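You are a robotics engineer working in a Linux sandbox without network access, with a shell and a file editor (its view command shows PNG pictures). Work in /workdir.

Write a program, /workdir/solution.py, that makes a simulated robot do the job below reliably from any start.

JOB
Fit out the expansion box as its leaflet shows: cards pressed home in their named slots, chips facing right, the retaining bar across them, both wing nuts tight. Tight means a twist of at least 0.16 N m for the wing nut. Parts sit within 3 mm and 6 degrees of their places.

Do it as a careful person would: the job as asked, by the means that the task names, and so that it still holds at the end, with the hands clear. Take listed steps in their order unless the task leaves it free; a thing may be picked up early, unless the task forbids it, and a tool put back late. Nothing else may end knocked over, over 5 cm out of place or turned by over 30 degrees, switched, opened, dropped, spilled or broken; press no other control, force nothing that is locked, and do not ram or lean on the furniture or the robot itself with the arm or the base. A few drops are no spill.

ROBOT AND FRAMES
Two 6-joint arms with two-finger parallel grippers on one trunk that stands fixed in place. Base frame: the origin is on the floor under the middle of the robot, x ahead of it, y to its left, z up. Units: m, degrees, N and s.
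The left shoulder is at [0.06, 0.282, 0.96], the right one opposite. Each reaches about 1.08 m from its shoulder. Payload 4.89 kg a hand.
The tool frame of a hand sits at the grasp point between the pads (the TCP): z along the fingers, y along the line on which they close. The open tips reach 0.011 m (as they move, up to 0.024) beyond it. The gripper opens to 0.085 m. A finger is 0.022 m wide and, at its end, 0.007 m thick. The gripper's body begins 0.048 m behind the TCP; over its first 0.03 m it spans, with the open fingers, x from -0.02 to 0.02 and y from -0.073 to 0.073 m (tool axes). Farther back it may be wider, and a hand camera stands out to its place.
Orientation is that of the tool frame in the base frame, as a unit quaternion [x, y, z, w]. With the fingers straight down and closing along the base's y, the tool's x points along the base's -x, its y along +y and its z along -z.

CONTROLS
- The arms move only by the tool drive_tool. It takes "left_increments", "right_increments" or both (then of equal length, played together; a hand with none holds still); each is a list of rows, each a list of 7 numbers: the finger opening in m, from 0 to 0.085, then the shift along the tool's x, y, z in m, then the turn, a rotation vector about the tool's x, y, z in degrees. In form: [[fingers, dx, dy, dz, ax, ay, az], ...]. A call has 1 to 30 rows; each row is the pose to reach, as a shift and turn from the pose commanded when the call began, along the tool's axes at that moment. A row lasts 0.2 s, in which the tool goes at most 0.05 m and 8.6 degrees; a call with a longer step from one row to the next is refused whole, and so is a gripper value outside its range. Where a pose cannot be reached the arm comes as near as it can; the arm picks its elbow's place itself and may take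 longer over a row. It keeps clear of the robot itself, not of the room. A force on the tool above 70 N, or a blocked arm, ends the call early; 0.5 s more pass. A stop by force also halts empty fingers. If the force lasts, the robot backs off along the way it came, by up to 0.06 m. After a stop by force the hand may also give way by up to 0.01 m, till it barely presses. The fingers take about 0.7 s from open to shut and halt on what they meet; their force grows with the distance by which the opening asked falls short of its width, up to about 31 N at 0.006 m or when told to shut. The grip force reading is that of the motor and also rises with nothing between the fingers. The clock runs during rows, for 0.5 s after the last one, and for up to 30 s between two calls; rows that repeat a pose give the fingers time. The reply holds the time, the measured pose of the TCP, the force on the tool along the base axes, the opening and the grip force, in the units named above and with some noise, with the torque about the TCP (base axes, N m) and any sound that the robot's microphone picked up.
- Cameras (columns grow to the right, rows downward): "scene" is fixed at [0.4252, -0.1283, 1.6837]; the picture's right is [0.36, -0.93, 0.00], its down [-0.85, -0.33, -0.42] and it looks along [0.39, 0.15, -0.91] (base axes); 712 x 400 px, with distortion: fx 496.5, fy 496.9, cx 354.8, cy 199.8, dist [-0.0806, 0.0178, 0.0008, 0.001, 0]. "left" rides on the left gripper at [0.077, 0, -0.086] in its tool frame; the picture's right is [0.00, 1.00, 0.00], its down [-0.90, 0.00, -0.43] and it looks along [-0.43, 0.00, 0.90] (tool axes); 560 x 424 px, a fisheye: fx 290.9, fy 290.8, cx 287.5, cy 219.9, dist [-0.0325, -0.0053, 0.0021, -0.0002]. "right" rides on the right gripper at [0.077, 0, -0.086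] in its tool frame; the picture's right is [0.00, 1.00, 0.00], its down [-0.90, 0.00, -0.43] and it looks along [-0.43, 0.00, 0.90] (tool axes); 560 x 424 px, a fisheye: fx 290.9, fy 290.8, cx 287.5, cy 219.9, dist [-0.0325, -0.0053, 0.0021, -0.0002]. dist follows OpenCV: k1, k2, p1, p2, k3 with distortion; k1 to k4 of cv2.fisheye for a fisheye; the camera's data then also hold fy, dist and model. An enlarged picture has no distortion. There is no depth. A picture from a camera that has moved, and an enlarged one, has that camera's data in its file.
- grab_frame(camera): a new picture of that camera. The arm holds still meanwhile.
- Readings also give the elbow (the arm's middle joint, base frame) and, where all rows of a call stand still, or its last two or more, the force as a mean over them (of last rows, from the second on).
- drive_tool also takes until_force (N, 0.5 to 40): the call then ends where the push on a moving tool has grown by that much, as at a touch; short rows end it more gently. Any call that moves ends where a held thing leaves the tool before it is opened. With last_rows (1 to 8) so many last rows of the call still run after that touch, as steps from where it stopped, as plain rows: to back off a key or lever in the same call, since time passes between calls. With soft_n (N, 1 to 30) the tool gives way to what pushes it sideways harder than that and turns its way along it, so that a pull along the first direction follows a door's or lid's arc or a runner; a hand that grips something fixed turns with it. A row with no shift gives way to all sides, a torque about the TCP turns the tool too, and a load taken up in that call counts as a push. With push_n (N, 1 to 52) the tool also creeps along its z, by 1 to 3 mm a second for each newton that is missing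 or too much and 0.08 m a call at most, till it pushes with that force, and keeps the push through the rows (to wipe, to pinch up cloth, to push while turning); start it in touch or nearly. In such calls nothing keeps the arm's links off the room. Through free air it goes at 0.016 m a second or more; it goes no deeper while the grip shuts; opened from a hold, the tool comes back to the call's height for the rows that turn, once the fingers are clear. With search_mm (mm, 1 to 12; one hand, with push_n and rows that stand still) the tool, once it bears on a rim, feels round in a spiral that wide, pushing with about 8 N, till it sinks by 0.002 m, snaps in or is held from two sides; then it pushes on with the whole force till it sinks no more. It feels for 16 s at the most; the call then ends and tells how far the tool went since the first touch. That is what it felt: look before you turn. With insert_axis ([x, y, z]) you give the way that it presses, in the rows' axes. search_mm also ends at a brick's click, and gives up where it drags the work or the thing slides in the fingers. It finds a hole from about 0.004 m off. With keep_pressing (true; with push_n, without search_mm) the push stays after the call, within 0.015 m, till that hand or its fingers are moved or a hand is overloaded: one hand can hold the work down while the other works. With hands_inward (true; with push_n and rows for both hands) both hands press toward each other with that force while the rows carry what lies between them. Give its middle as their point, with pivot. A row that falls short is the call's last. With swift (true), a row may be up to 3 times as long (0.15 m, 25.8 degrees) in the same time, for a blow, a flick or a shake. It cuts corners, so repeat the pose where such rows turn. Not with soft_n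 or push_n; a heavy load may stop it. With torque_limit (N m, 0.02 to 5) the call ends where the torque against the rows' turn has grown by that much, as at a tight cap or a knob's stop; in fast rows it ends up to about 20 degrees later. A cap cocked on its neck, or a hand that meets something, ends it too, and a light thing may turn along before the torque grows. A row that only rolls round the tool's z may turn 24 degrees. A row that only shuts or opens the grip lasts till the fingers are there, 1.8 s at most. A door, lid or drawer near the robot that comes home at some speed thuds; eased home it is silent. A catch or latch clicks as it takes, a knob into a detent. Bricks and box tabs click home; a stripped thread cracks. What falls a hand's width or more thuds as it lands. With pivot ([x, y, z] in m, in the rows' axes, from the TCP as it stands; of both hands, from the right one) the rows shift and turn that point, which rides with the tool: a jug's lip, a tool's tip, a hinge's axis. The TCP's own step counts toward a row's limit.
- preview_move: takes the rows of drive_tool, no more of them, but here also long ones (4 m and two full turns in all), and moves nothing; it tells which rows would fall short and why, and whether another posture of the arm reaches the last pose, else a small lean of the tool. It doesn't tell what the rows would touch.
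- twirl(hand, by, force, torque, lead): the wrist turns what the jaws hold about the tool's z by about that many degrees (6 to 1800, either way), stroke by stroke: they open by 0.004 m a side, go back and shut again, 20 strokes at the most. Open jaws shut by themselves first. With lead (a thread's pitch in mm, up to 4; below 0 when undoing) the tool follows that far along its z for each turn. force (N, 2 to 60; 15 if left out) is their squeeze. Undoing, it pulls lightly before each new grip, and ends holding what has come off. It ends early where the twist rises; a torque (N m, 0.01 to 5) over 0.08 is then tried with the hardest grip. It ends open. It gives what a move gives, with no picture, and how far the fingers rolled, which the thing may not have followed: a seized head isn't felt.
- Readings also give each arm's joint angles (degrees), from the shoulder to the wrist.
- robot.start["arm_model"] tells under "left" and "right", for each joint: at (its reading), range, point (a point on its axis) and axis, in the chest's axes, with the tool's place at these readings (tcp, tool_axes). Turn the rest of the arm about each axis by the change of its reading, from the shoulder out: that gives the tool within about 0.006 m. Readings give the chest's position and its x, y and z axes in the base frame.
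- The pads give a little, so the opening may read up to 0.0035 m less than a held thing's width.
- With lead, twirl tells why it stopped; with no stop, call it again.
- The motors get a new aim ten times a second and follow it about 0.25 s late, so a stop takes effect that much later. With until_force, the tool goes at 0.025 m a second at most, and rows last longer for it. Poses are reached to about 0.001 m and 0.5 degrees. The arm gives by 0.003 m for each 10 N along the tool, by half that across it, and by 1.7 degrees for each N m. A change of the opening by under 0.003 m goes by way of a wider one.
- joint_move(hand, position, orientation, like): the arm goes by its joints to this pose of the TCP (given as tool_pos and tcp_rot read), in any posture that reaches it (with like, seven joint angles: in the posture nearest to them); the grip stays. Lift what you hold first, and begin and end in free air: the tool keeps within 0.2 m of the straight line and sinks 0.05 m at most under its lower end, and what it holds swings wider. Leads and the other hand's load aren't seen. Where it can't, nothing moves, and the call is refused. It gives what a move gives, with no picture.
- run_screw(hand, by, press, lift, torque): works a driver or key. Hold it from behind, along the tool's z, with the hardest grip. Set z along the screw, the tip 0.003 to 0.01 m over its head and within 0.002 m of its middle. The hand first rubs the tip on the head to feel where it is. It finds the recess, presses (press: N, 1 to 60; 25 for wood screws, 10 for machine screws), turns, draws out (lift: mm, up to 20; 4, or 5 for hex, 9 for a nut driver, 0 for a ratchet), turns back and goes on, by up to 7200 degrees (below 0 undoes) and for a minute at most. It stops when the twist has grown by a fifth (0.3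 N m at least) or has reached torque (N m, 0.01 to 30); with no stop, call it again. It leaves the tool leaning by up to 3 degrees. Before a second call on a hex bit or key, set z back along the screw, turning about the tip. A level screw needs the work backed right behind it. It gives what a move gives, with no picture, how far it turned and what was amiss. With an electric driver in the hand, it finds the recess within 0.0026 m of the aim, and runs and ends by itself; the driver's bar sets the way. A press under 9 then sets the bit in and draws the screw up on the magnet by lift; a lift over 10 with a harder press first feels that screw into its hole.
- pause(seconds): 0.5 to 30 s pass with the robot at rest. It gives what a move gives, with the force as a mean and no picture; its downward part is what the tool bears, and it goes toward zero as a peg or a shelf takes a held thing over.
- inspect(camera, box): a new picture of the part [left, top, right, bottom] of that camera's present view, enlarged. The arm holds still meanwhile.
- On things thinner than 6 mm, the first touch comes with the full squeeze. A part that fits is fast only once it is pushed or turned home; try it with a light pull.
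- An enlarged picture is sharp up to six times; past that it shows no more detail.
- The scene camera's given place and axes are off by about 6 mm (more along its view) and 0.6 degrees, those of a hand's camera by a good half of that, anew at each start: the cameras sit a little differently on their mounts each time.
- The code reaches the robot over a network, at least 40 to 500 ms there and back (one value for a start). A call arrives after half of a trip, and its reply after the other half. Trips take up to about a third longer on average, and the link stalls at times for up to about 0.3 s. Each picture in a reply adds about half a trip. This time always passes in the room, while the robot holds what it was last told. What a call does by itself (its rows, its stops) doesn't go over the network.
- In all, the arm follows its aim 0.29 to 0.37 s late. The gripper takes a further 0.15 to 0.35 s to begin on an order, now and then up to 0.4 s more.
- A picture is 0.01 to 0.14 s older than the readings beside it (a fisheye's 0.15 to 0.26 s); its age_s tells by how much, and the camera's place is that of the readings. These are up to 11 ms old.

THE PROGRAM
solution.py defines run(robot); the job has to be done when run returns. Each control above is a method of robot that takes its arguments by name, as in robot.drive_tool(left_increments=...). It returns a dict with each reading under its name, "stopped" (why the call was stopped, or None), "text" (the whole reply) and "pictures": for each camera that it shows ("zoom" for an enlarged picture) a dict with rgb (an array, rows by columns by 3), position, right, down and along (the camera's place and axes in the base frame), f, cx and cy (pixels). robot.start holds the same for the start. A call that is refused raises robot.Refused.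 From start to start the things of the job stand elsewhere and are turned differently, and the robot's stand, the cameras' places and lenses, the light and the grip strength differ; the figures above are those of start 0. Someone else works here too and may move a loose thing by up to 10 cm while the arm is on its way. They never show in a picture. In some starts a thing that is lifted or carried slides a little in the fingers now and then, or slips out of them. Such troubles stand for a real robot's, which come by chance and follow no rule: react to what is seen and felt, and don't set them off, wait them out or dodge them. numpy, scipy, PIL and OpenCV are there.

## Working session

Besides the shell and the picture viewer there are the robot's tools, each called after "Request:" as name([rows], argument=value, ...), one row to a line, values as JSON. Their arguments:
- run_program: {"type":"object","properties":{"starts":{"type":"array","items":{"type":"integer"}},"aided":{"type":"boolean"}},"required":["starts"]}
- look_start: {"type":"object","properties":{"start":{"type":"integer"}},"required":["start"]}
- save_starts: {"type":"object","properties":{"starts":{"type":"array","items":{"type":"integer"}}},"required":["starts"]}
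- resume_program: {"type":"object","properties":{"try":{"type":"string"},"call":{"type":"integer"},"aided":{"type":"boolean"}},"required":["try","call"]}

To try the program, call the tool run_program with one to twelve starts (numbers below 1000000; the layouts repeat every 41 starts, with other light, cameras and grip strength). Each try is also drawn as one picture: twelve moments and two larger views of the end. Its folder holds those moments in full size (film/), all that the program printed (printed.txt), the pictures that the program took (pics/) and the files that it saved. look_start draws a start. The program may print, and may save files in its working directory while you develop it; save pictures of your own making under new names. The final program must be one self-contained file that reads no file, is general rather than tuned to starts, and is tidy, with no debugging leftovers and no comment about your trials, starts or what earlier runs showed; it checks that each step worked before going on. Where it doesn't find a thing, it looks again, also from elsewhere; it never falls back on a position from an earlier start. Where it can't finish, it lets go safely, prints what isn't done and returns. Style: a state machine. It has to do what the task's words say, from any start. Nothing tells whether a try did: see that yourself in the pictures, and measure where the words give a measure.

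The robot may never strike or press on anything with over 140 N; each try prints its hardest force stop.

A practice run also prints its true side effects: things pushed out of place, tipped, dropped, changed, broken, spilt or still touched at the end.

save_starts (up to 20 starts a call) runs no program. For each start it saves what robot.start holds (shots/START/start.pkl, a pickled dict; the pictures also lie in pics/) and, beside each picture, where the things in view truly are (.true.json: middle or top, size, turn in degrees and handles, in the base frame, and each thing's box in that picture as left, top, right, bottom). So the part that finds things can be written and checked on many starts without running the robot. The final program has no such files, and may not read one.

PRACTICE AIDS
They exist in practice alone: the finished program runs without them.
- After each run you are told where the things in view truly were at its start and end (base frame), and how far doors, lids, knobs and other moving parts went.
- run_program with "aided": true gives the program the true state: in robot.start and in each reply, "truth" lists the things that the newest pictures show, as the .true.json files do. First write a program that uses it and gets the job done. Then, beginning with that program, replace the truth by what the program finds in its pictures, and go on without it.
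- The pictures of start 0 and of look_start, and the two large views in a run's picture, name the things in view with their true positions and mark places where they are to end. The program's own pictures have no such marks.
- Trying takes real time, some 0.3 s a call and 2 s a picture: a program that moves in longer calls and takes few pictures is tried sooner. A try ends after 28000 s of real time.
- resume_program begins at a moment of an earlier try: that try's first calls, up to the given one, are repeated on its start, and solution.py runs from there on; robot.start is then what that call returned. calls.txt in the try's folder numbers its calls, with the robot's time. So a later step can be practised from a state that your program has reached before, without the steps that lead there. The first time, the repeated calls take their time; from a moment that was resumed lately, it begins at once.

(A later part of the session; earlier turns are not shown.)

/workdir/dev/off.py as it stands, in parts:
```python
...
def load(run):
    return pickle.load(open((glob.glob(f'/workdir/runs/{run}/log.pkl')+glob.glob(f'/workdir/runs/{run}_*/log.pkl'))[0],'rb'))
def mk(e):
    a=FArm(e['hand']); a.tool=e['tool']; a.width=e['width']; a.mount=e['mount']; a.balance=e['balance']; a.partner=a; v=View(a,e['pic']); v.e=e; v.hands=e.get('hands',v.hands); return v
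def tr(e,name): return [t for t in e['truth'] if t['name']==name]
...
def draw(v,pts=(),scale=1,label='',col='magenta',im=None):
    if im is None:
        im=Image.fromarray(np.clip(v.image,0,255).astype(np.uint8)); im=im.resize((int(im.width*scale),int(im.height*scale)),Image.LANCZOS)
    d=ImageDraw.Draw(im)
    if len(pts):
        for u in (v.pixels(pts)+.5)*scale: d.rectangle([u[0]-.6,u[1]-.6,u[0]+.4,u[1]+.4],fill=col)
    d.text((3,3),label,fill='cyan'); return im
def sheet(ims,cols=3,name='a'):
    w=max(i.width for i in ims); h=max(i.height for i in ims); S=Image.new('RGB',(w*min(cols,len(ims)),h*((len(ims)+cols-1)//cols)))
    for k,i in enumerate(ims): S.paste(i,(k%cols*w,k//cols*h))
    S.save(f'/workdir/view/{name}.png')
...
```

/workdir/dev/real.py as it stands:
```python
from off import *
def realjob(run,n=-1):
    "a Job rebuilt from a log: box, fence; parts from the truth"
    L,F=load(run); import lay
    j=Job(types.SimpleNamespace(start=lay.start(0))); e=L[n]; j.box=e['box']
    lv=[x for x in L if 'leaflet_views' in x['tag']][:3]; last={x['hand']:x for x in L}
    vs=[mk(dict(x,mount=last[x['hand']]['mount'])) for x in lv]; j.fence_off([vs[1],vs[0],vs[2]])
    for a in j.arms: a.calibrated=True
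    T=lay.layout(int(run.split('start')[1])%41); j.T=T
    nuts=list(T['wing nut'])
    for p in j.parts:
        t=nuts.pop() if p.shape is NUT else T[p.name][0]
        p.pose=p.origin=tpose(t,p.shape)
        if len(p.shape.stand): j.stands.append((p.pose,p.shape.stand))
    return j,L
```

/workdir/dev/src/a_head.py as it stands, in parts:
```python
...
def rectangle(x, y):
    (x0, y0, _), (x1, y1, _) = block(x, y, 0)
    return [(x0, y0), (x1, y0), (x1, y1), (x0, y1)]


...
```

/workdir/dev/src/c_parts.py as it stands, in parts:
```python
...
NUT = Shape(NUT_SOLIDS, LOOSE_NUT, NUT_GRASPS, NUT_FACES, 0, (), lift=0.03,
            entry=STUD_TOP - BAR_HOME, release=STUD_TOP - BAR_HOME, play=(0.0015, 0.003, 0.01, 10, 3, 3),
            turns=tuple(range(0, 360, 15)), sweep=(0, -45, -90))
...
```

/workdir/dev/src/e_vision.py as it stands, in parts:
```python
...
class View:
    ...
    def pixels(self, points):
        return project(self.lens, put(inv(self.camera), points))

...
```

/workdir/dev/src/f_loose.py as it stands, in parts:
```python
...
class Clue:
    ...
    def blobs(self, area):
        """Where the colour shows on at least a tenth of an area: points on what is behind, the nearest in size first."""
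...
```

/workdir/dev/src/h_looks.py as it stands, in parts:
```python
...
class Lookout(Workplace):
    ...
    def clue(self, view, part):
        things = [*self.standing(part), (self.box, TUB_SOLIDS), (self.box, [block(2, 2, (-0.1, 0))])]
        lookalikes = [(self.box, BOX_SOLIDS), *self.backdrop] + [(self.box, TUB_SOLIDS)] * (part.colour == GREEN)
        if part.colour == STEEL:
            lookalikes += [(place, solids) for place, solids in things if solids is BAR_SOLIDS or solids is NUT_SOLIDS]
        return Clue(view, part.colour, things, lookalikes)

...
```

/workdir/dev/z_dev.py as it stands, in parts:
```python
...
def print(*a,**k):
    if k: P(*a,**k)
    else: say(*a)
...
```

```bash
cd /workdir/runs; for s in 0 7 13 8 17; do echo "== $s"; cut -c1-215 034_start$s/dev.txt | grep -v "find_box\|survey" | head -42; done
```

```text
== 0
194s c117 heard: thud
194s c117 TROUBLE carry DROPPED on purpose
213s c132 LOOSE fit28 v36-38 wing nut share 0.97 at [736.2 404.4 741.5] err [ 0.2 -0.2  0.1] yaw 0.4 tilt 1.9/0 6s
240s c145 heard: thud
240s c145 TROUBLE carry DROPPED on purpose
260s c160 LOOSE fit37 v41-43 wing nut share 0.96 at [774.7 411.5 741.5] err [-0.6 -0.2  0.6] yaw 0.5 tilt 91.0/90 6s
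260s c160 NO GRASP left wing nut [[-0.7166, -0.23088, 0.65816, 0.76697], [-0.63312, -0.18062, -0.75269, 0.41704], [0.29266, -0.95607, -0.01675, 0.74674], [0.0, 0.0, 0.0, 1.0]]
260s c160 TROUBLE pick the left wing nut lies where no hand can grasp it
285s c174 LOOSE fit45 v45-47 wing nut share 0.96 at [774.1 411.2 741.6] err [-0.3 -0.2  0.6] yaw 0.6 tilt 89.8/90 8s
285s c174 NO GRASP left wing nut [[-0.71527, -0.21432, 0.66517, 0.76714], [-0.63567, -0.19593, -0.74668, 0.41701], [0.29036, -0.95691, 0.0039, 0.7466], [0.0, 0.0, 0.0, 1.0]]
285s c174 TROUBLE pick the left wing nut lies where no hand can grasp it
310s c188 LOOSE fit53 v49-51 wing nut share 0.96 at [774.3 411.2 740.7] err [-0.4 -0.2  0.5] yaw 0.3 tilt 90.1/90 7s
310s c188 NO GRASP left wing nut [[-0.71895, -0.21714, 0.66027, 0.76715], [-0.63243, -0.18971, -0.75103, 0.41703], [0.28834, -0.95753, -0.00093, 0.74647], [0.0, 0.0, 0.0, 1.0]]
310s c188 TROUBLE pick the left wing nut lies where no hand can grasp it
322s c190 give_up left wing nut left
322s c190 SKIPPED left wing nut
346s c206 heard: thud
346s c206 TROUBLE carry DROPPED on purpose
365s c221 LOOSE fit62 v54-56 wing nut share 0.42 at [739.0 185.6 753.8] err [  52.4 -120.6   21.6] yaw -9.9 tilt 155.7/90 15s
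383s c227 LOOSE fit70 v54-58 wing nut share 0.34 at [739.4 184.3 767.4] err [  49.8 -121.7   23.7] yaw -20.7 tilt 129.4/90 30s
410s c236 LOOSE fit78 v59-61 wing nut share 0.91 at [674.0 262.0 754.2] err [-1.6 -1.5  3.3] yaw 1.0 tilt 90.5/90 12s
410s c236 grasp right wing nut left makeshift w33 at [0.0 3.4 5.9] lean 60 cost 0.41 world lean 35 1s
444s c248 take False width 45.9/33.0 [ 0.4  0.1 -0.0]
444s c248 TROUBLE pick the right wing nut was not gripped
466s c263 LOOSE fit87 v64-66 wing nut share 0.96 at [687.9 302.9 742.4] err [ 0.4 -0.2  0.4] yaw 0.1 tilt 90.8/90 13s
466s c263 NO GRASP right wing nut [[-0.9519, 0.27852, -0.12774, 0.68748], [-0.11886, 0.04863, 0.99172, 0.29559], [0.28242, 0.9592, -0.01319, 0.74654], [0.0, 0.0, 0.0, 1.0]]
466s c263 TROUBLE pick the right wing nut lies where no hand can grasp it
495s c277 LOOSE fit95 v68-70 wing nut share 0.97 at [688.2 303.1 741.5] err [ 0.3 -0.2  0.6] yaw 0.1 tilt 91.6/90 13s
495s c277 NO GRASP right wing nut [[-0.9502, 0.28231, -0.13196, 0.68735], [-0.11865, 0.0638, 0.99088, 0.29561], [0.28816, 0.9572, -0.02713, 0.74681], [0.0, 0.0, 0.0, 1.0]]
495s c277 TROUBLE pick the right wing nut lies where no hand can grasp it
508s c279 give_up right wing nut left
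508s c279 SKIPPED right wing nut
508s c279 finish None left
== 7
174s c115 heard: thud
174s c115 TROUBLE carry DROPPED on purpose
191s c130 LOOSE fit28 v36-38 wing nut share 0.90 at [732.6  80.1 752.9] err [-0.8  0.7  0.6] yaw 0.7 tilt 89.2/90 6s
191s c130 NO GRASP left wing nut [[-0.79774, -0.22843, 0.55805, 0.7276], [-0.53187, -0.1695, -0.82969, 0.08963], [0.28412, -0.95869, 0.01373, 0.75853], [0.0, 0.0, 0.0, 1.0]]
191s c130 TROUBLE pick the left wing nut lies where no hand can grasp it
214s c144 LOOSE fit36 v40-42 wing nut share 0.89 at [733.4  80.4 753.1] err [-0.6  0.9  1.0] yaw 0.2 tilt 91.1/90 7s
214s c144 NO GRASP left wing nut [[0.80123, 0.25109, 0.54313, 0.72786], [0.52469, 0.14151, -0.83945, 0.08984], [-0.28764, 0.95756, -0.01837, 0.75917], [0.0, 0.0, 0.0, 1.0]]
214s c144 TROUBLE pick the left wing nut lies where no hand can grasp it
237s c158 LOOSE fit44 v44-46 wing nut share 0.90 at [733.2  80.3 752.9] err [-0.9  0.7  0.9] yaw 0.5 tilt 89.7/90 7s
237s c158 NO GRASP left wing nut [[-0.79989, -0.2332, 0.55299, 0.72755], [-0.52897, -0.16128, -0.83317, 0.08963], [0.28349, -0.95896, 0.00565, 0.75884], [0.0, 0.0, 0.0, 1.0]]
237s c158 TROUBLE pick the left wing nut lies where no hand can grasp it
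248s c160 give_up left wing nut left
248s c160 SKIPPED left wing nut
272s c175 heard: thud
272s c175 TROUBLE carry DROPPED on purpose
290s c190 LOOSE fit53 v49-51 wing nut share 0.94 at [698.2 272.4 741.5] err [-0.2  0.2  0.8] yaw 0.1 tilt 0.1/0 11s
316s c201 TROUBLE carry DROPPED on purpose
334s c216 LOOSE fit62 v54-56 wing nut share 0.94 at [700.5 271.1 742.1] err [-0.3  0.0  0.1] yaw 0.0 tilt 0.2/0 14s
397s c253 the right wing nut is in place
397s c253 finish None left
== 13
146s c98 heard: thud
146s c98 TROUBLE carry DROPPED on purpose
166s c113 LOOSE fit22 v30-32 wing nut share 0.97 at [293.0 695.0 741.0] err [-0.5 -0.1  0.8] yaw -0.2 tilt 0.4/0 6s
197s c128 heard: thud
197s c128 TROUBLE carry DROPPED on purpose
216s c143 LOOSE fit31 v35-37 wing nut share 0.93 at [305.0 681.0 741.9] err [-0.4 -0.2 -0.0] yaw 0.4 tilt 122.0/122 7s
216s c143 grasp left wing nut left makeshift w33 at [0.0 1.4 5.5] lean 90 cost 0.18 world lean 32 1s
237s c150 stopped: stopped in row 1 (left hand): the held thing left the tool; the commanded pose is now the measured one
237s c150 TROUBLE pick the left arm: stopped in row 1 (left hand): the held thing left the tool; the commanded pose is now the measured one
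239s c152 grasp left wing nut left makeshift w33 at [0.0 1.4 5.5] lean 90 cost 0.18 world lean 32 0s
244s c156 fit33 v39 _run_code/pick/measure left wing nut share 0.50 moved [-0.2  1.0 -0.6] [-0.1  0.4  0.3] err [ 3.5 -2.9 -0.6] yaw -24.0 tilt 122.0/90
244s c156 TROUBLE pick the left wing nut is not where it was
263s c171 LOOSE fit41 v41-43 wing nut share 0.97 at [300.0 685.0 740.7] err [-0.0 -0.2  0.9] yaw -0.0 tilt 90.5/90 11s
263s c171 NO GRASP left wing nut [[-0.14967, 0.05301, 0.98731, 0.29077], [0.94632, -0.28166, 0.15858, 0.68247], [0.28649, 0.95805, -0.008, 0.74695], [0.0, 0.0, 0.0, 1.0]]
263s c171 TROUBLE pick the left wing nut lies where no hand can grasp it
286s c185 LOOSE fit49 v45-47 wing nut share 0.96 at [299.8 685.0 740.9] err [-0.0 -0.5  0.9] yaw -0.3 tilt 91.7/90 11s
286s c185 NO GRASP left wing nut [[-0.14506, 0.07049, 0.98691, 0.29078], [0.95211, -0.26139, 0.15862, 0.68222], [0.26915, 0.96266, -0.0292, 0.74719], [0.0, 0.0, 0.0, 1.0]]
286s c185 TROUBLE pick the left wing nut lies where no hand can grasp it
298s c187 give_up left wing nut left
298s c187 SKIPPED left wing nut
321s c203 heard: thud
321s c203 TROUBLE carry DROPPED on purpose
339s c219 LOOSE fit58 v50-52 wing nut share 0.97 at [299.4 685.4 741.8] err [ 0.0 -0.4  0.9] yaw -0.2 tilt 90.0/90 15s
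339s c219 NO GRASP right wing nut [[-0.14621, 0.04425, 0.98826, 0.2908], [0.94678, -0.28332, 0.15276, 0.68234], [0.28675, 0.95801, -0.00047, 0.74686], [0.0, 0.0, 0.0, 1.0]]
339s c219 TROUBLE pick the right wing nut lies where no hand can grasp it
364s c233 LOOSE fit66 v54-56 wing nut share 0.97 at [300.3 684.9 740.9] err [-0.1 -0.3  0.7] yaw -0.1 tilt 90.4/90 19s
364s c233 NO GRASP right wing nut [[-0.14794, 0.05234, 0.98761, 0.2907], [0.94599, -0.28378, 0.15675, 0.68242], [0.28847, 0.95746, -0.00753, 0.74673], [0.0, 0.0, 0.0, 1.0]]
364s c233 TROUBLE pick the right wing nut lies where no hand can grasp it
390s c247 LOOSE fit74 v58-60 wing nut share 0.96 at [299.9 684.9 741.5] err [-0.2 -0.5  1.2] yaw -0.6 tilt 92.2/90 6s
390s c247 grasp right wing nut left makeshift w33 at [-0.0 -1.1  5.2] lean 75 cost 0.31 world lean 23 0s
414s c259 take True width 33.0/33.0 [ 0.0  0.0 -0.0]
416s c261 put_down right wing nut left
416s c261 give_up right wing nut left
431s c267 finish right wing nut left
== 8
170s c117 heard: thud
170s c117 TROUBLE carry DROPPED on purpose
187s c132 LOOSE fit28 v36-38 wing nut share 0.95 at [729.5 264.2 741.2] err [-0.2  0.3  0.4] yaw 0.1 tilt 0.5/0 5s
216s c148 heard: thud
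216s c148 TROUBLE carry DROPPED on purpose
233s c163 LOOSE fit37 v41-43 wing nut share 0.94 at [732.2 168.8 741.3] err [-0.5 -0.1  0.1] yaw -0.0 tilt 0.8/0 6s
262s c181 fit40 v46 carry/measure_held/measure left wing nut share 1.00 moved [-0.9 -0.2 -1.5] [-0.4 -0.2 -0.3] err [ 1.5 -0.9 -1.6] yaw 0.4 tilt 0.5/1
289s c200 the left wing nut is in place
318s c216 TROUBLE carry DROPPED on purpose
336s c231 LOOSE fit50 v50-52 wing nut share 0.24 at [790.0 137.4 754.2] err [  28.2   74.6 -100.0] yaw -81.9 tilt 118.9/0 12s
354s c240 LOOSE fit58 v53-55 wing nut share 0.20 at [732.7 136.3 745.3] err [-27.3  75.9 -95.5] yaw -74.9 tilt 82.0/0 17s
374s c249 LOOSE fit66 v56-58 wing nut share 0.25 at [655.4 130.3 747.3] err [-92.9  74.8 -88.1] yaw -59.8 tilt 133.6/0 21s
398s c261 LOOSE fit74 v60-62 wing nut share 0.20 at [941.8 141.7 747.7] err [180.6 107.9 -80.2] yaw -22.9 tilt 79.9/0 10s
420s c273 LOOSE fit82 v64-66 wing nut share 0.00 at [644.3 127.6 754.4] err [-95.4  77.5 -88.4] yaw -86.8 tilt 115.5/0 10s
443s c283 LOOSE fit90 v67-69 wing nut share 0.47 at [ 707.2 -259.7  831.7] err [ -74.7 -186.2   37.8] yaw 84.0 tilt 62.0/45 12s
460s c289 LOOSE fit98 v67-71 wing nut share 0.32 at [ 693.4 -254.3  800.9] err [ -99.1 -188.0   14.6] yaw 5.2 tilt 116.5/45 19s
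483s c298 LOOSE fit106 v72-74 wing nut share 0.31 at [ 676.4 -258.2  796.8] err [-103.6 -177.2   18.1] yaw -18.5 tilt 94.1/45 8s
507s c310 LOOSE fit114 v76-78 wing nut share 0.70 at [714.3 -53.4 753.2] err [-63.7  39.2  14.7] yaw 45.3 tilt 111.8/45 6s
507s c310 NO GRASP right wing nut [[0.39131, 0.21095, 0.89576, 0.69683], [-0.03915, -0.96868, 0.24523, -0.03087], [0.91943, -0.13103, -0.37079, 0.78074], [0.0, 0.0, 0.0, 1.0]]
507s c310 TROUBLE pick the right wing nut lies where no hand can grasp it
529s c324 LOOSE fit122 v80-82 wing nut share 0.38 at [699.7 -11.0 752.4] err [ -37.9  -18.4 -100.3] yaw -77.5 tilt 96.3/0 6s
545s c330 LOOSE fit130 v80-84 wing nut share 0.39 at [695.3  27.6 766.7] err [ -11.6  -12.9 -108.3] yaw -49.8 tilt 163.5/0 10s
567s c339 LOOSE fit138 v85-87 wing nut share 0.58 at [709.7 -54.1 751.5] err [-63.5  40.2  12.8] yaw 43.5 tilt 118.1/45 8s
583s c345 LOOSE fit146 v85-89 wing nut share 0.48 at [704.7 -27.7 775.7] err [-64.9  34.4  11.7] yaw -47.2 tilt 72.0/45 13s
606s c354 LOOSE fit154 v90-92 wing nut share 0.22 at [796.1 100.7 751.4] err [ 54.4  76.9 -97.4] yaw -67.7 tilt 92.4/0 12s
636s c367 LOOSE fit162 v94-96 wing nut share 0.27 at [946.0 142.2 746.3] err [188.3 107.7 -83.3] yaw -74.2 tilt 158.8/0 11s
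659s c379 LOOSE fit170 v98-100 wing nut share 0.40 at [678.1  21.8 751.9] err [-47.3 102.9  -8.9] yaw 63.5 tilt 167.9/45 9s
674s c385 LOOSE fit178 v98-102 wing nut share 0.43 at [720.7  34.8 753.9] err [ -11.8   -9.9 -106.3] yaw -62.6 tilt 157.3/0 11s
695s c394 LOOSE fit186 v103-105 wing nut share 0.00 at [649.1 127.9 754.4] err [-83.5  79.2 -97.0] yaw -68.8 tilt 164.7/0 11s
714s c403 LOOSE fit194 v106-108 wing nut share 0.27 at [740.3 136.6 748.0] err [-24.7  79.2 -89.1] yaw -62.8 tilt 146.7/0 6s
740s c416 LOOSE fit202 v110-112 wing nut share 0.37 at [ 740.8 -150.5  752.7] err [-28.6 -96.5   7.5] yaw 74.0 tilt 32.9/45 8s
757s c422 LOOSE fit210 v110-114 wing nut share 0.40 at [ 739.5 -164.6  770.7] err [ -8.6 -87.6   1.9] yaw 71.0 tilt 151.3/45 11s
780s c431 LOOSE fit218 v115-117 wing nut share 0.38 at [ 822.2 -126.9  753.4] err [ 36.1 -58.3  43.0] yaw -46.1 tilt 118.3/45 7s
797s c437 LOOSE fit226 v115-119 wing nut share 0.26 at [ 803.9 -126.2  806.0] err [ 29.5 -54.5  30.4] yaw -53.9 tilt 98.6/45 14s
822s c446 LOOSE fit234 v120-122 wing nut share 0.40 at [ 666.1 -253.0  794.0] err [-102.7 -175.4   13.4] yaw -67.2 tilt 77.7/45 6s
837s c452 LOOSE fit242 v120-124 wing nut share 0.00 at [ 665.5 -243.4  776.5] err [-100.5 -169.2    2.5] yaw 63.7 tilt 52.1/45 12s
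854s c455 fit243 v125 search/search/examine_nut right wing nut share 0.62 moved [ 0.2 -0.6  0.0] [ 0.0  0.0 -1.8] err [ -59.5 -367.5  -14.7] yaw 56.8 tilt 0.0/45
882s c472 LOOSE fit251 v128-130 wing nut share 0.00 at [ 655.6 -214.2  757.3] err [ -83.6 -177.8  -27.8] yaw -84.3 tilt 76.7/45 6s
898s c481 LOOSE fit259 v131-133 wing nut share 0.54 at [ 707.8 -258.5  831.2] err [ -83.2 -188.3   38.3] yaw 61.1 tilt 27.4/45 7s
915s c487 LOOSE fit267 v131-135 wing nut share 0.57 at [ 684.8 -256.4  801.5] err [ -95.4 -191.5   19.2] yaw 28.3 tilt 99.9/45 12s
939s c496 LOOSE fit275 v136-138 wing nut share 0.25 at [ 711.5 -331.7  832.6] err [-100.3 -297.5   30.6] yaw 53.3 tilt 54.7/45 10s
952s c499 fit276 v139 search/search/examine_nut right wing nut share 0.12 moved [ 0.0 -0.0 -0.0] [ 0.0  0.0 -2.7] err [-254.3 -268.4  -14.7] yaw -84.7 tilt 0.0/45
== 17
106s c70 fit11 v23 search/search/examine_bar right retaining bar share 0.76 moved [0.2 0.8 1.1] [-0.3 -0.6  0.2] err [-0.6 -0.0  0.7] yaw -0.1 tilt 0.7/0
140s c95 TROUBLE carry DROPPED on purpose
156s c110 LOOSE fit22 v30-32 wing nut share 0.50 at [ 630.4 -449.2  740.3] err [ 15.1 -35.6 -78.2] yaw 45.1 tilt 116.2/0 5s
169s c116 LOOSE fit30 v30-34 wing nut share 0.28 at [ 579.0 -482.7  788.8] err [ 11.4 -36.4 -85.8] yaw 10.0 tilt 128.9/0 8s
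188s c125 LOOSE fit38 v35-37 wing nut share 0.28 at [ 607.3 -298.3  756.1] err [ 17.3 158.5 -93.5] yaw 60.3 tilt 146.9/0 6s
209s c137 LOOSE fit46 v39-41 wing nut share 0.36 at [ 538.8 -437.9  751.9] err [ -18.9    4.2 -100.6] yaw 68.3 tilt 139.5/0 6s
223s c143 LOOSE fit54 v39-43 wing nut share 0.36 at [ 545.0 -442.7  766.2] err [ -20.2    5.8 -104.0] yaw 70.5 tilt 154.7/0 16s
245s c152 LOOSE fit62 v44-46 wing nut share 0.25 at [ 683.0 -369.1  745.8] err [-129.0  -60.6   17.5] yaw -86.1 tilt 102.1/0 11s
264s c161 LOOSE fit70 v47-49 wing nut share 0.28 at [ 608.9 -304.8  755.8] err [ 22.7 151.0 -89.2] yaw 89.9 tilt 133.0/0 12s
287s c173 LOOSE fit78 v51-53 wing nut share 0.18 at [ 658.0 -421.3  741.3] err [-102.5  -83.2   30.7] yaw 74.3 tilt 108.7/0 15s
306s c182 LOOSE fit86 v54-56 wing nut share 0.31 at [ 667.6 -330.7  738.9] err [-137.6  -44.5   19.9] yaw 59.4 tilt 106.9/0 21s
329s c192 LOOSE fit94 v57-59 wing nut share 0.34 at [ 314.8 -601.9  831.0] err [-271.4 -131.5  -78.7] yaw -13.4 tilt 89.7/0 11s
349s c204 LOOSE fit102 v61-63 wing nut share 0.36 at [ 316.5 -603.2  830.6] err [-261.7 -135.1  -65.1] yaw -68.5 tilt 45.5/0 8s
363s c210 LOOSE fit110 v61-65 wing nut share 0.43 at [ 302.4 -582.3  802.0] err [-260.9 -137.4  -75.1] yaw 61.7 tilt 129.4/0 19s
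389s c219 LOOSE fit118 v66-68 wing nut share 0.38 at [ 284.4 -573.7  802.7] err [-266.6 -115.7  -99.2] yaw -57.2 tilt 72.2/0 15s
404s c225 LOOSE fit126 v66-70 wing nut share 0.00 at [ 297.5 -562.9  767.9] err [-272.0 -144.5 -116.2] yaw 48.0 tilt 129.8/0 6s
422s c234 LOOSE fit134 v71-73 wing nut share 0.75 at [ 266.3 -598.8  764.1] err [-274.3 -125.2  -58.7] yaw -18.1 tilt 91.2/0 6s
422s c234 NO GRASP left wing nut [[-0.16581, 0.56048, 0.8114, 0.28293], [-0.19686, 0.78742, -0.58414, -0.5674], [-0.96631, -0.25659, -0.02022, 0.80847], [0.0, 0.0, 0.0, 1.0]]
422s c234 TROUBLE pick the left wing nut lies where no hand can grasp it
445s c248 LOOSE fit142 v75-77 video card share 1.03 at [ 321.0 -606.6  766.5] err [ 0.1  0.1 -0.4] yaw -0.4 tilt 1.5/2 8s
467s c260 LOOSE fit150 v79-81 wing nut share 0.49 at [ 345.5 -623.1  823.2] err [-244.9 -157.4  -34.9] yaw 41.8 tilt 81.5/0 7s
482s c266 LOOSE fit158 v79-83 wing nut share 0.48 at [ 319.3 -604.5  832.1] err [-262.7 -137.0  -53.3] yaw -80.4 tilt 63.4/0 7s
500s c275 LOOSE fit166 v84-86 wing nut share 0.37 at [ 264.6 -650.0  827.8] err [-334.5 -206.5  -70.1] yaw -53.9 tilt 107.4/0 8s
515s c281 LOOSE fit174 v84-88 wing nut share 0.36 at [ 229.6 -653.7  796.9] err [-338.6 -203.2  -75.2] yaw -6.3 tilt 106.7/0 13s
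537s c290 LOOSE fit182 v89-91 wing nut share 0.23 at [ 247.3 -691.5  831.6] err [-340.4 -215.9  -70.0] yaw 62.3 tilt 15.2/0 9s
565s c303 LOOSE fit190 v93-95 wing nut share 0.38 at [ 538.9 -438.0  751.9] err [ -20.1    3.9 -106.8] yaw 75.0 tilt 167.4/0 10s
584s c309 LOOSE fit198 v93-97 wing nut share 0.36 at [ 543.9 -443.1  760.1] err [ -21.2    6.6 -103.6] yaw 70.8 tilt 153.4/0 12s
607s c318 LOOSE fit206 v98-100 wing nut share 0.28 at [ 607.5 -300.0  746.6] err [ 16.1 152.3 -91.1] yaw 30.9 tilt 95.0/0 7s
624s c327 LOOSE fit214 v101-103 wing nut share 0.26 at [ 681.4 -367.8  745.9] err [-138.1  -48.1   27.6] yaw 42.1 tilt 101.2/0 8s
646s c339 LOOSE fit222 v105-107 wing nut share 0.40 at [ 289.7 -579.3  793.1] err [-265.2 -116.0 -100.7] yaw -81.7 tilt 49.2/0 8s
661s c345 LOOSE fit230 v105-109 wing nut share 0.00 at [ 298.9 -563.1  766.4] err [-282.7 -139.9 -122.6] yaw 19.3 tilt 146.3/0 10s
682s c354 LOOSE fit238 v110-112 wing nut share 0.41 at [ 314.7 -601.3  831.3] err [-263.7 -136.9  -63.8] yaw -87.7 tilt 41.9/0 8s
697s c360 LOOSE fit246 v110-114 wing nut share 0.62 at [ 300.3 -584.1  803.3] err [-267.9 -137.8  -77.7] yaw 74.4 tilt 154.7/0 17s
723s c369 LOOSE fit254 v115-117 wing nut share 0.50 at [ 446.7 -513.4  751.5] err [-104.0  -48.6 -107.5] yaw -37.9 tilt 42.8/0 5s
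736s c375 LOOSE fit262 v115-119 wing nut share 0.49 at [ 460.0 -495.5  759.7] err [-69.0 -14.2 -65.3] yaw -17.0 tilt 143.2/0 7s
760s c387 LOOSE fit270 v121-123 wing nut share 0.46 at [ 284.1 -574.8  805.7] err [-267.2 -117.1 -102.1] yaw -13.8 tilt 89.8/0 6s
773s c393 LOOSE fit278 v121-125 wing nut share 0.58 at [ 296.9 -564.2  764.9] err [-262.5 -117.1 -112.3] yaw 76.7 tilt 38.5/0 10s
794s c402 LOOSE fit286 v126-128 wing nut share 0.30 at [ 316.5 -603.7  831.2] err [-262.7 -133.4  -67.2] yaw 89.4 tilt 38.0/0 7s
812s c411 LOOSE fit294 v129-131 wing nut share 0.35 at [ 267.3 -656.9  830.3] err [-335.1 -207.5  -73.1] yaw -11.9 tilt 89.6/0 9s
829s c417 LOOSE fit302 v129-133 wing nut share 0.34 at [ 229.0 -654.6  793.9] err [-331.7 -203.9  -82.1] yaw -13.1 tilt 89.7/0 16s
847s c420 fit303 v134 search/search/examine_nut right wing nut share 0.67 moved [ 1.7 -0.0 -0.0] [0.0 0.0 0.3] err [-360.9 -258.0 -119.1] yaw 71.1 tilt 0.0/0
847s c420 NO GRASP left wing nut [[-0.75538, -0.65528, 0.0, 0.20307], [0.65528, -0.75538, 0.0, -0.70496], [0.0, 0.0, 1.0, 0.73963], [0.0, 0.0, 0.0, 1.0]]
```

```bash
cd /workdir/dev && grep -c . ../runs/034_start2/dev.txt; grep -v "share 0.[0-5]" ../runs/034_start2/dev.txt | cut -c1-200 | head -30; grep -v "share 0.[0-5]" ../runs/034_start8/dev.txt | cut -c1-200 | tail -8;  grep -v "share 0.[0-5]" ../runs/034_start17/dev.txt | cut -c1-200 | tail -12; python3 - <<'E'
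from off import *
for r in ('034_start8','034_start2','034_start17'):
    L,F=load(r); print(r,[(k,int(e['clock'][0])) for k,e in enumerate(L) if e['tag'][-2]=='search'][:24])
E
```

```text
202
0s c0 find_box left wing nut left
10s c6 survey left wing nut left
136s c90 fit17 v29 search/search/examine_bar left retaining bar share 0.77 moved [-0.2 -0.1  0.2] [-0.2  0.2 -0.1] err [ 0.4  0.2 -0.3] yaw 0.2 tilt 0.3/0
168s c113 heard: thud
168s c113 TROUBLE carry DROPPED on purpose
185s c128 LOOSE fit28 v36-38 wing nut share 0.95 at [778.0 290.2 740.7] err [-0.6  0.1  0.3] yaw 0.0 tilt 0.1/0 7s
211s c141 take False width 46.1/33.0 [-0.0 -0.0 -0.1]
211s c141 TROUBLE pick the left wing nut was not gripped
229s c156 LOOSE fit37 v41-43 wing nut share 0.97 at [855.1 249.4 742.9] err [-0.4  0.3 -0.0] yaw -0.6 tilt 0.5/0 11s
258s c172 TROUBLE carry DROPPED on purpose
338s c220 LOOSE fit70 v57-59 wing nut share 0.64 at [515.9  65.8 741.4] err [-200.2  -15.1 -115.5] yaw -39.5 tilt 141.6/0 16s
354s c226 LOOSE fit78 v57-61 wing nut share 0.61 at [565.6  89.9 751.3] err [-234.7   28.9  -69.0] yaw -51.2 tilt 44.6/0 15s
403s c248 LOOSE fit94 v66-68 wing nut share 0.62 at [737.4 -81.1 753.6] err [ -30.3 -216.8  -77.8] yaw -49.8 tilt 98.4/0 12s
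572s c319 NOT FOUND left wing nut [{'name': 'wing nut', 'centre': [0.766, 0.105, 0.867], 'size': [0.033, 0.013, 0.017], 'yaw': 171.0, 'tilt': 0, 'foot_top_z': [0.859, 0.876]}, {'name': 'wing nut', 'ce
979s c491 NOT FOUND left wing nut [{'name': 'wing nut', 'centre': [0.766, 0.105, 0.867], 'size': [0.033, 0.013, 0.017], 'yaw': 171.0, 'tilt': 0, 'foot_top_z': [0.859, 0.876]}, {'name': 'wing nut', 'ce
979s c491 TROUBLE find_part the left wing nut is not to be found
1169s c570 LOOSE fit367 v170-172 wing nut share 0.61 at [515.6  65.5 740.6] err [-197.8  -14.2 -113.3] yaw -61.8 tilt 63.0/0 5s
1184s c576 LOOSE fit375 v170-174 wing nut share 0.63 at [568.1  91.0 753.8] err [-232.5   25.5  -72.1] yaw -56.3 tilt 151.4/0 8s
1378s c660 NOT FOUND left wing nut [{'name': 'wing nut', 'centre': [0.766, 0.105, 0.867], 'size': [0.033, 0.013, 0.017], 'yaw': 171.0, 'tilt': 0, 'foot_top_z': [0.859, 0.876]}, {'name': 'wing nut', 'c
1447s c691 LOOSE fit471 v209-211 wing nut share 0.62 at [520.4  48.9 739.9] err [-197.1  -26.7 -119.1] yaw -46.8 tilt 151.7/0 7s
1464s c697 LOOSE fit479 v209-213 wing nut share 0.75 at [568.8  78.3 747.7] err [-226.1   17.3  -73.5] yaw 65.4 tilt 121.8/0 9s
1464s c697 grasp left wing nut left makeshift w33 at [0.0 1.4 5.5] lean 90 cost 0.18 world lean 60 1s
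1482s c700 TROUBLE pick the left wing nut is not where it was
1537s c730 LOOSE fit504 v221-223 wing nut share 0.71 at [746.6  -3.0 763.8] err [-46.3 -87.0 -98.9] yaw -19.4 tilt 84.6/0 5s
1537s c730 NO GRASP left wing nut [[0.15055, 0.98574, 0.07518, 0.71903], [-0.0813, 0.08813, -0.99279, 0.02626], [-0.98525, 0.14336, 0.09341, 0.7673], [0.0, 0.0, 0.0, 1.0]]
1537s c730 TROUBLE pick the left wing nut lies where no hand can grasp it
1546s c732 give_up left wing nut left
1546s c732 SKIPPED left wing nut
1565s c742 stopped: stopped in row 12 (left hand): the held thing left the tool; the commanded pose is now the measured one
1565s c742 heard: thud
1453s c716 LOOSE fit462 v207-209 memory card share 0.99 at [ 727.2 -370.1  769.2] err [ 0.4 -0.5  0.1] yaw -0.4 tilt 1.6/2 12s
1496s c734 LOOSE fit478 v211-215 wing nut share 0.64 at [ 713.9 -408.4  874.7] err [ -52.5 -303.1   67.9] yaw 62.2 tilt 4.0/45 13s
1522s c743 LOOSE fit486 v216-218 wing nut share 0.66 at [ 712.6 -331.3  835.7] err [ -54.6 -307.9  118.7] yaw 89.2 tilt 109.9/45 6s
1522s c743 NO GRASP right wing nut [[0.32554, 0.09896, -0.94034, 0.72119], [0.25573, -0.96666, -0.01319, -0.3758], [-0.91029, -0.23618, -0.33999, 0.88454], [0.0, 0.0, 0.0, 1.0]]
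1522s c743 TROUBLE pick the right wing nut lies where no hand can grasp it
1532s c745 give_up right wing nut right
1532s c745 SKIPPED right wing nut
1532s c745 finish None right
1083s c521 TROUBLE pick the left wing nut lies where no hand can grasp it
1093s c523 give_up left wing nut right
1093s c523 SKIPPED left wing nut
1113s c534 heard: thud
1113s c534 TROUBLE carry DROPPED on purpose
1130s c548 LOOSE fit400 v170-172 video card share 1.02 at [ 322.7 -607.6  766.8] err [ 0.3 -0.0  0.1] yaw -0.4 tilt 1.5/2 9s
1156s c560 LOOSE fit408 v174-176 wing nut share 0.98 at [ 732.4 -345.9  740.7] err [-0.8 -0.4  0.5] yaw -0.1 tilt 0.3/0 8s
1180s c571 heard: thud
1180s c571 TROUBLE carry DROPPED on purpose
1197s c586 LOOSE fit417 v179-181 wing nut share 0.97 at [ 714.7 -361.1  740.4] err [-0.3 -0.0  0.3] yaw 0.5 tilt 1.6/0 6s
1249s c618 the right wing nut is in place
1249s c618 finish None right
034_start8 [(18, 88), (20, 96), (22, 103), (24, 111), (26, 118), (28, 130), (30, 138), (32, 144), (35, 177), (40, 222), (49, 324), (59, 388), (63, 409), (75, 495), (79, 519), (93, 625), (97, 648), (109, 729), (126, 861), (127, 870), (140, 957), (152, 1051), (156, 1075), (170, 1187)]
034_start2 [(18, 89), (20, 96), (22, 104), (24, 112), (26, 120), (28, 132), (30, 139), (32, 146), (35, 174), (40, 218), (45, 263), (49, 286), (53, 307), (65, 391), (79, 500), (80, 507), (92, 586), (104, 673), (108, 696), (118, 766), (132, 870), (134, 882), (148, 997), (160, 1087)]
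034_start17 [(12, 62), (14, 69), (16, 77), (18, 84), (20, 92), (22, 101), (24, 109), (26, 116), (29, 145), (38, 198), (50, 276), (60, 339), (74, 434), (78, 457), (92, 554), (104, 635), (120, 749), (135, 853), (149, 965), (159, 1030), (169, 1120), (173, 1146), (178, 1186)]
```

```bash
cd /workdir/dev && cat > t20.py <<'E'
"search views with steel support and blobs"
from real import *
ims=[]
for a in sys.argv[1:]:
    run,n=a.split(':'); j,L=realjob(run,int(n)); e=L[int(n)]; v=mk(e); p=j.parts[6]; j.parts[7].pose=None
    c=j.clue(v,p); b=c.blobs(NUT.area)
    im=draw(v,(),1,a); d=ImageDraw.Draw(im)
    for k,q in enumerate(b): u=v.pixels(q[None])[0]; d.ellipse([u[0]-9,u[1]-9,u[0]+9,u[1]+9],outline='red'); d.text((u[0]+9,u[1]-9),str(k),fill='red')
    for t in tr(e,'wing nut'): u=v.pixels(np.array([t['centre']]))[0]; d.rectangle([u[0]-14,u[1]-14,u[0]+14,u[1]+14],outline='lime')
    m=Image.fromarray(np.uint8(np.where(c.support==1,255,np.where(c.support>0,90,0)))).convert('RGB')
    ims+=[im,m]
sheet([i.resize((420,420)) for i in ims],4)
E
python3 t20.py 034_start8:49 034_start8:63 034_start8:75 034_start2:45 034_start17:29 034_start2:53
```

```text
(no output)
```

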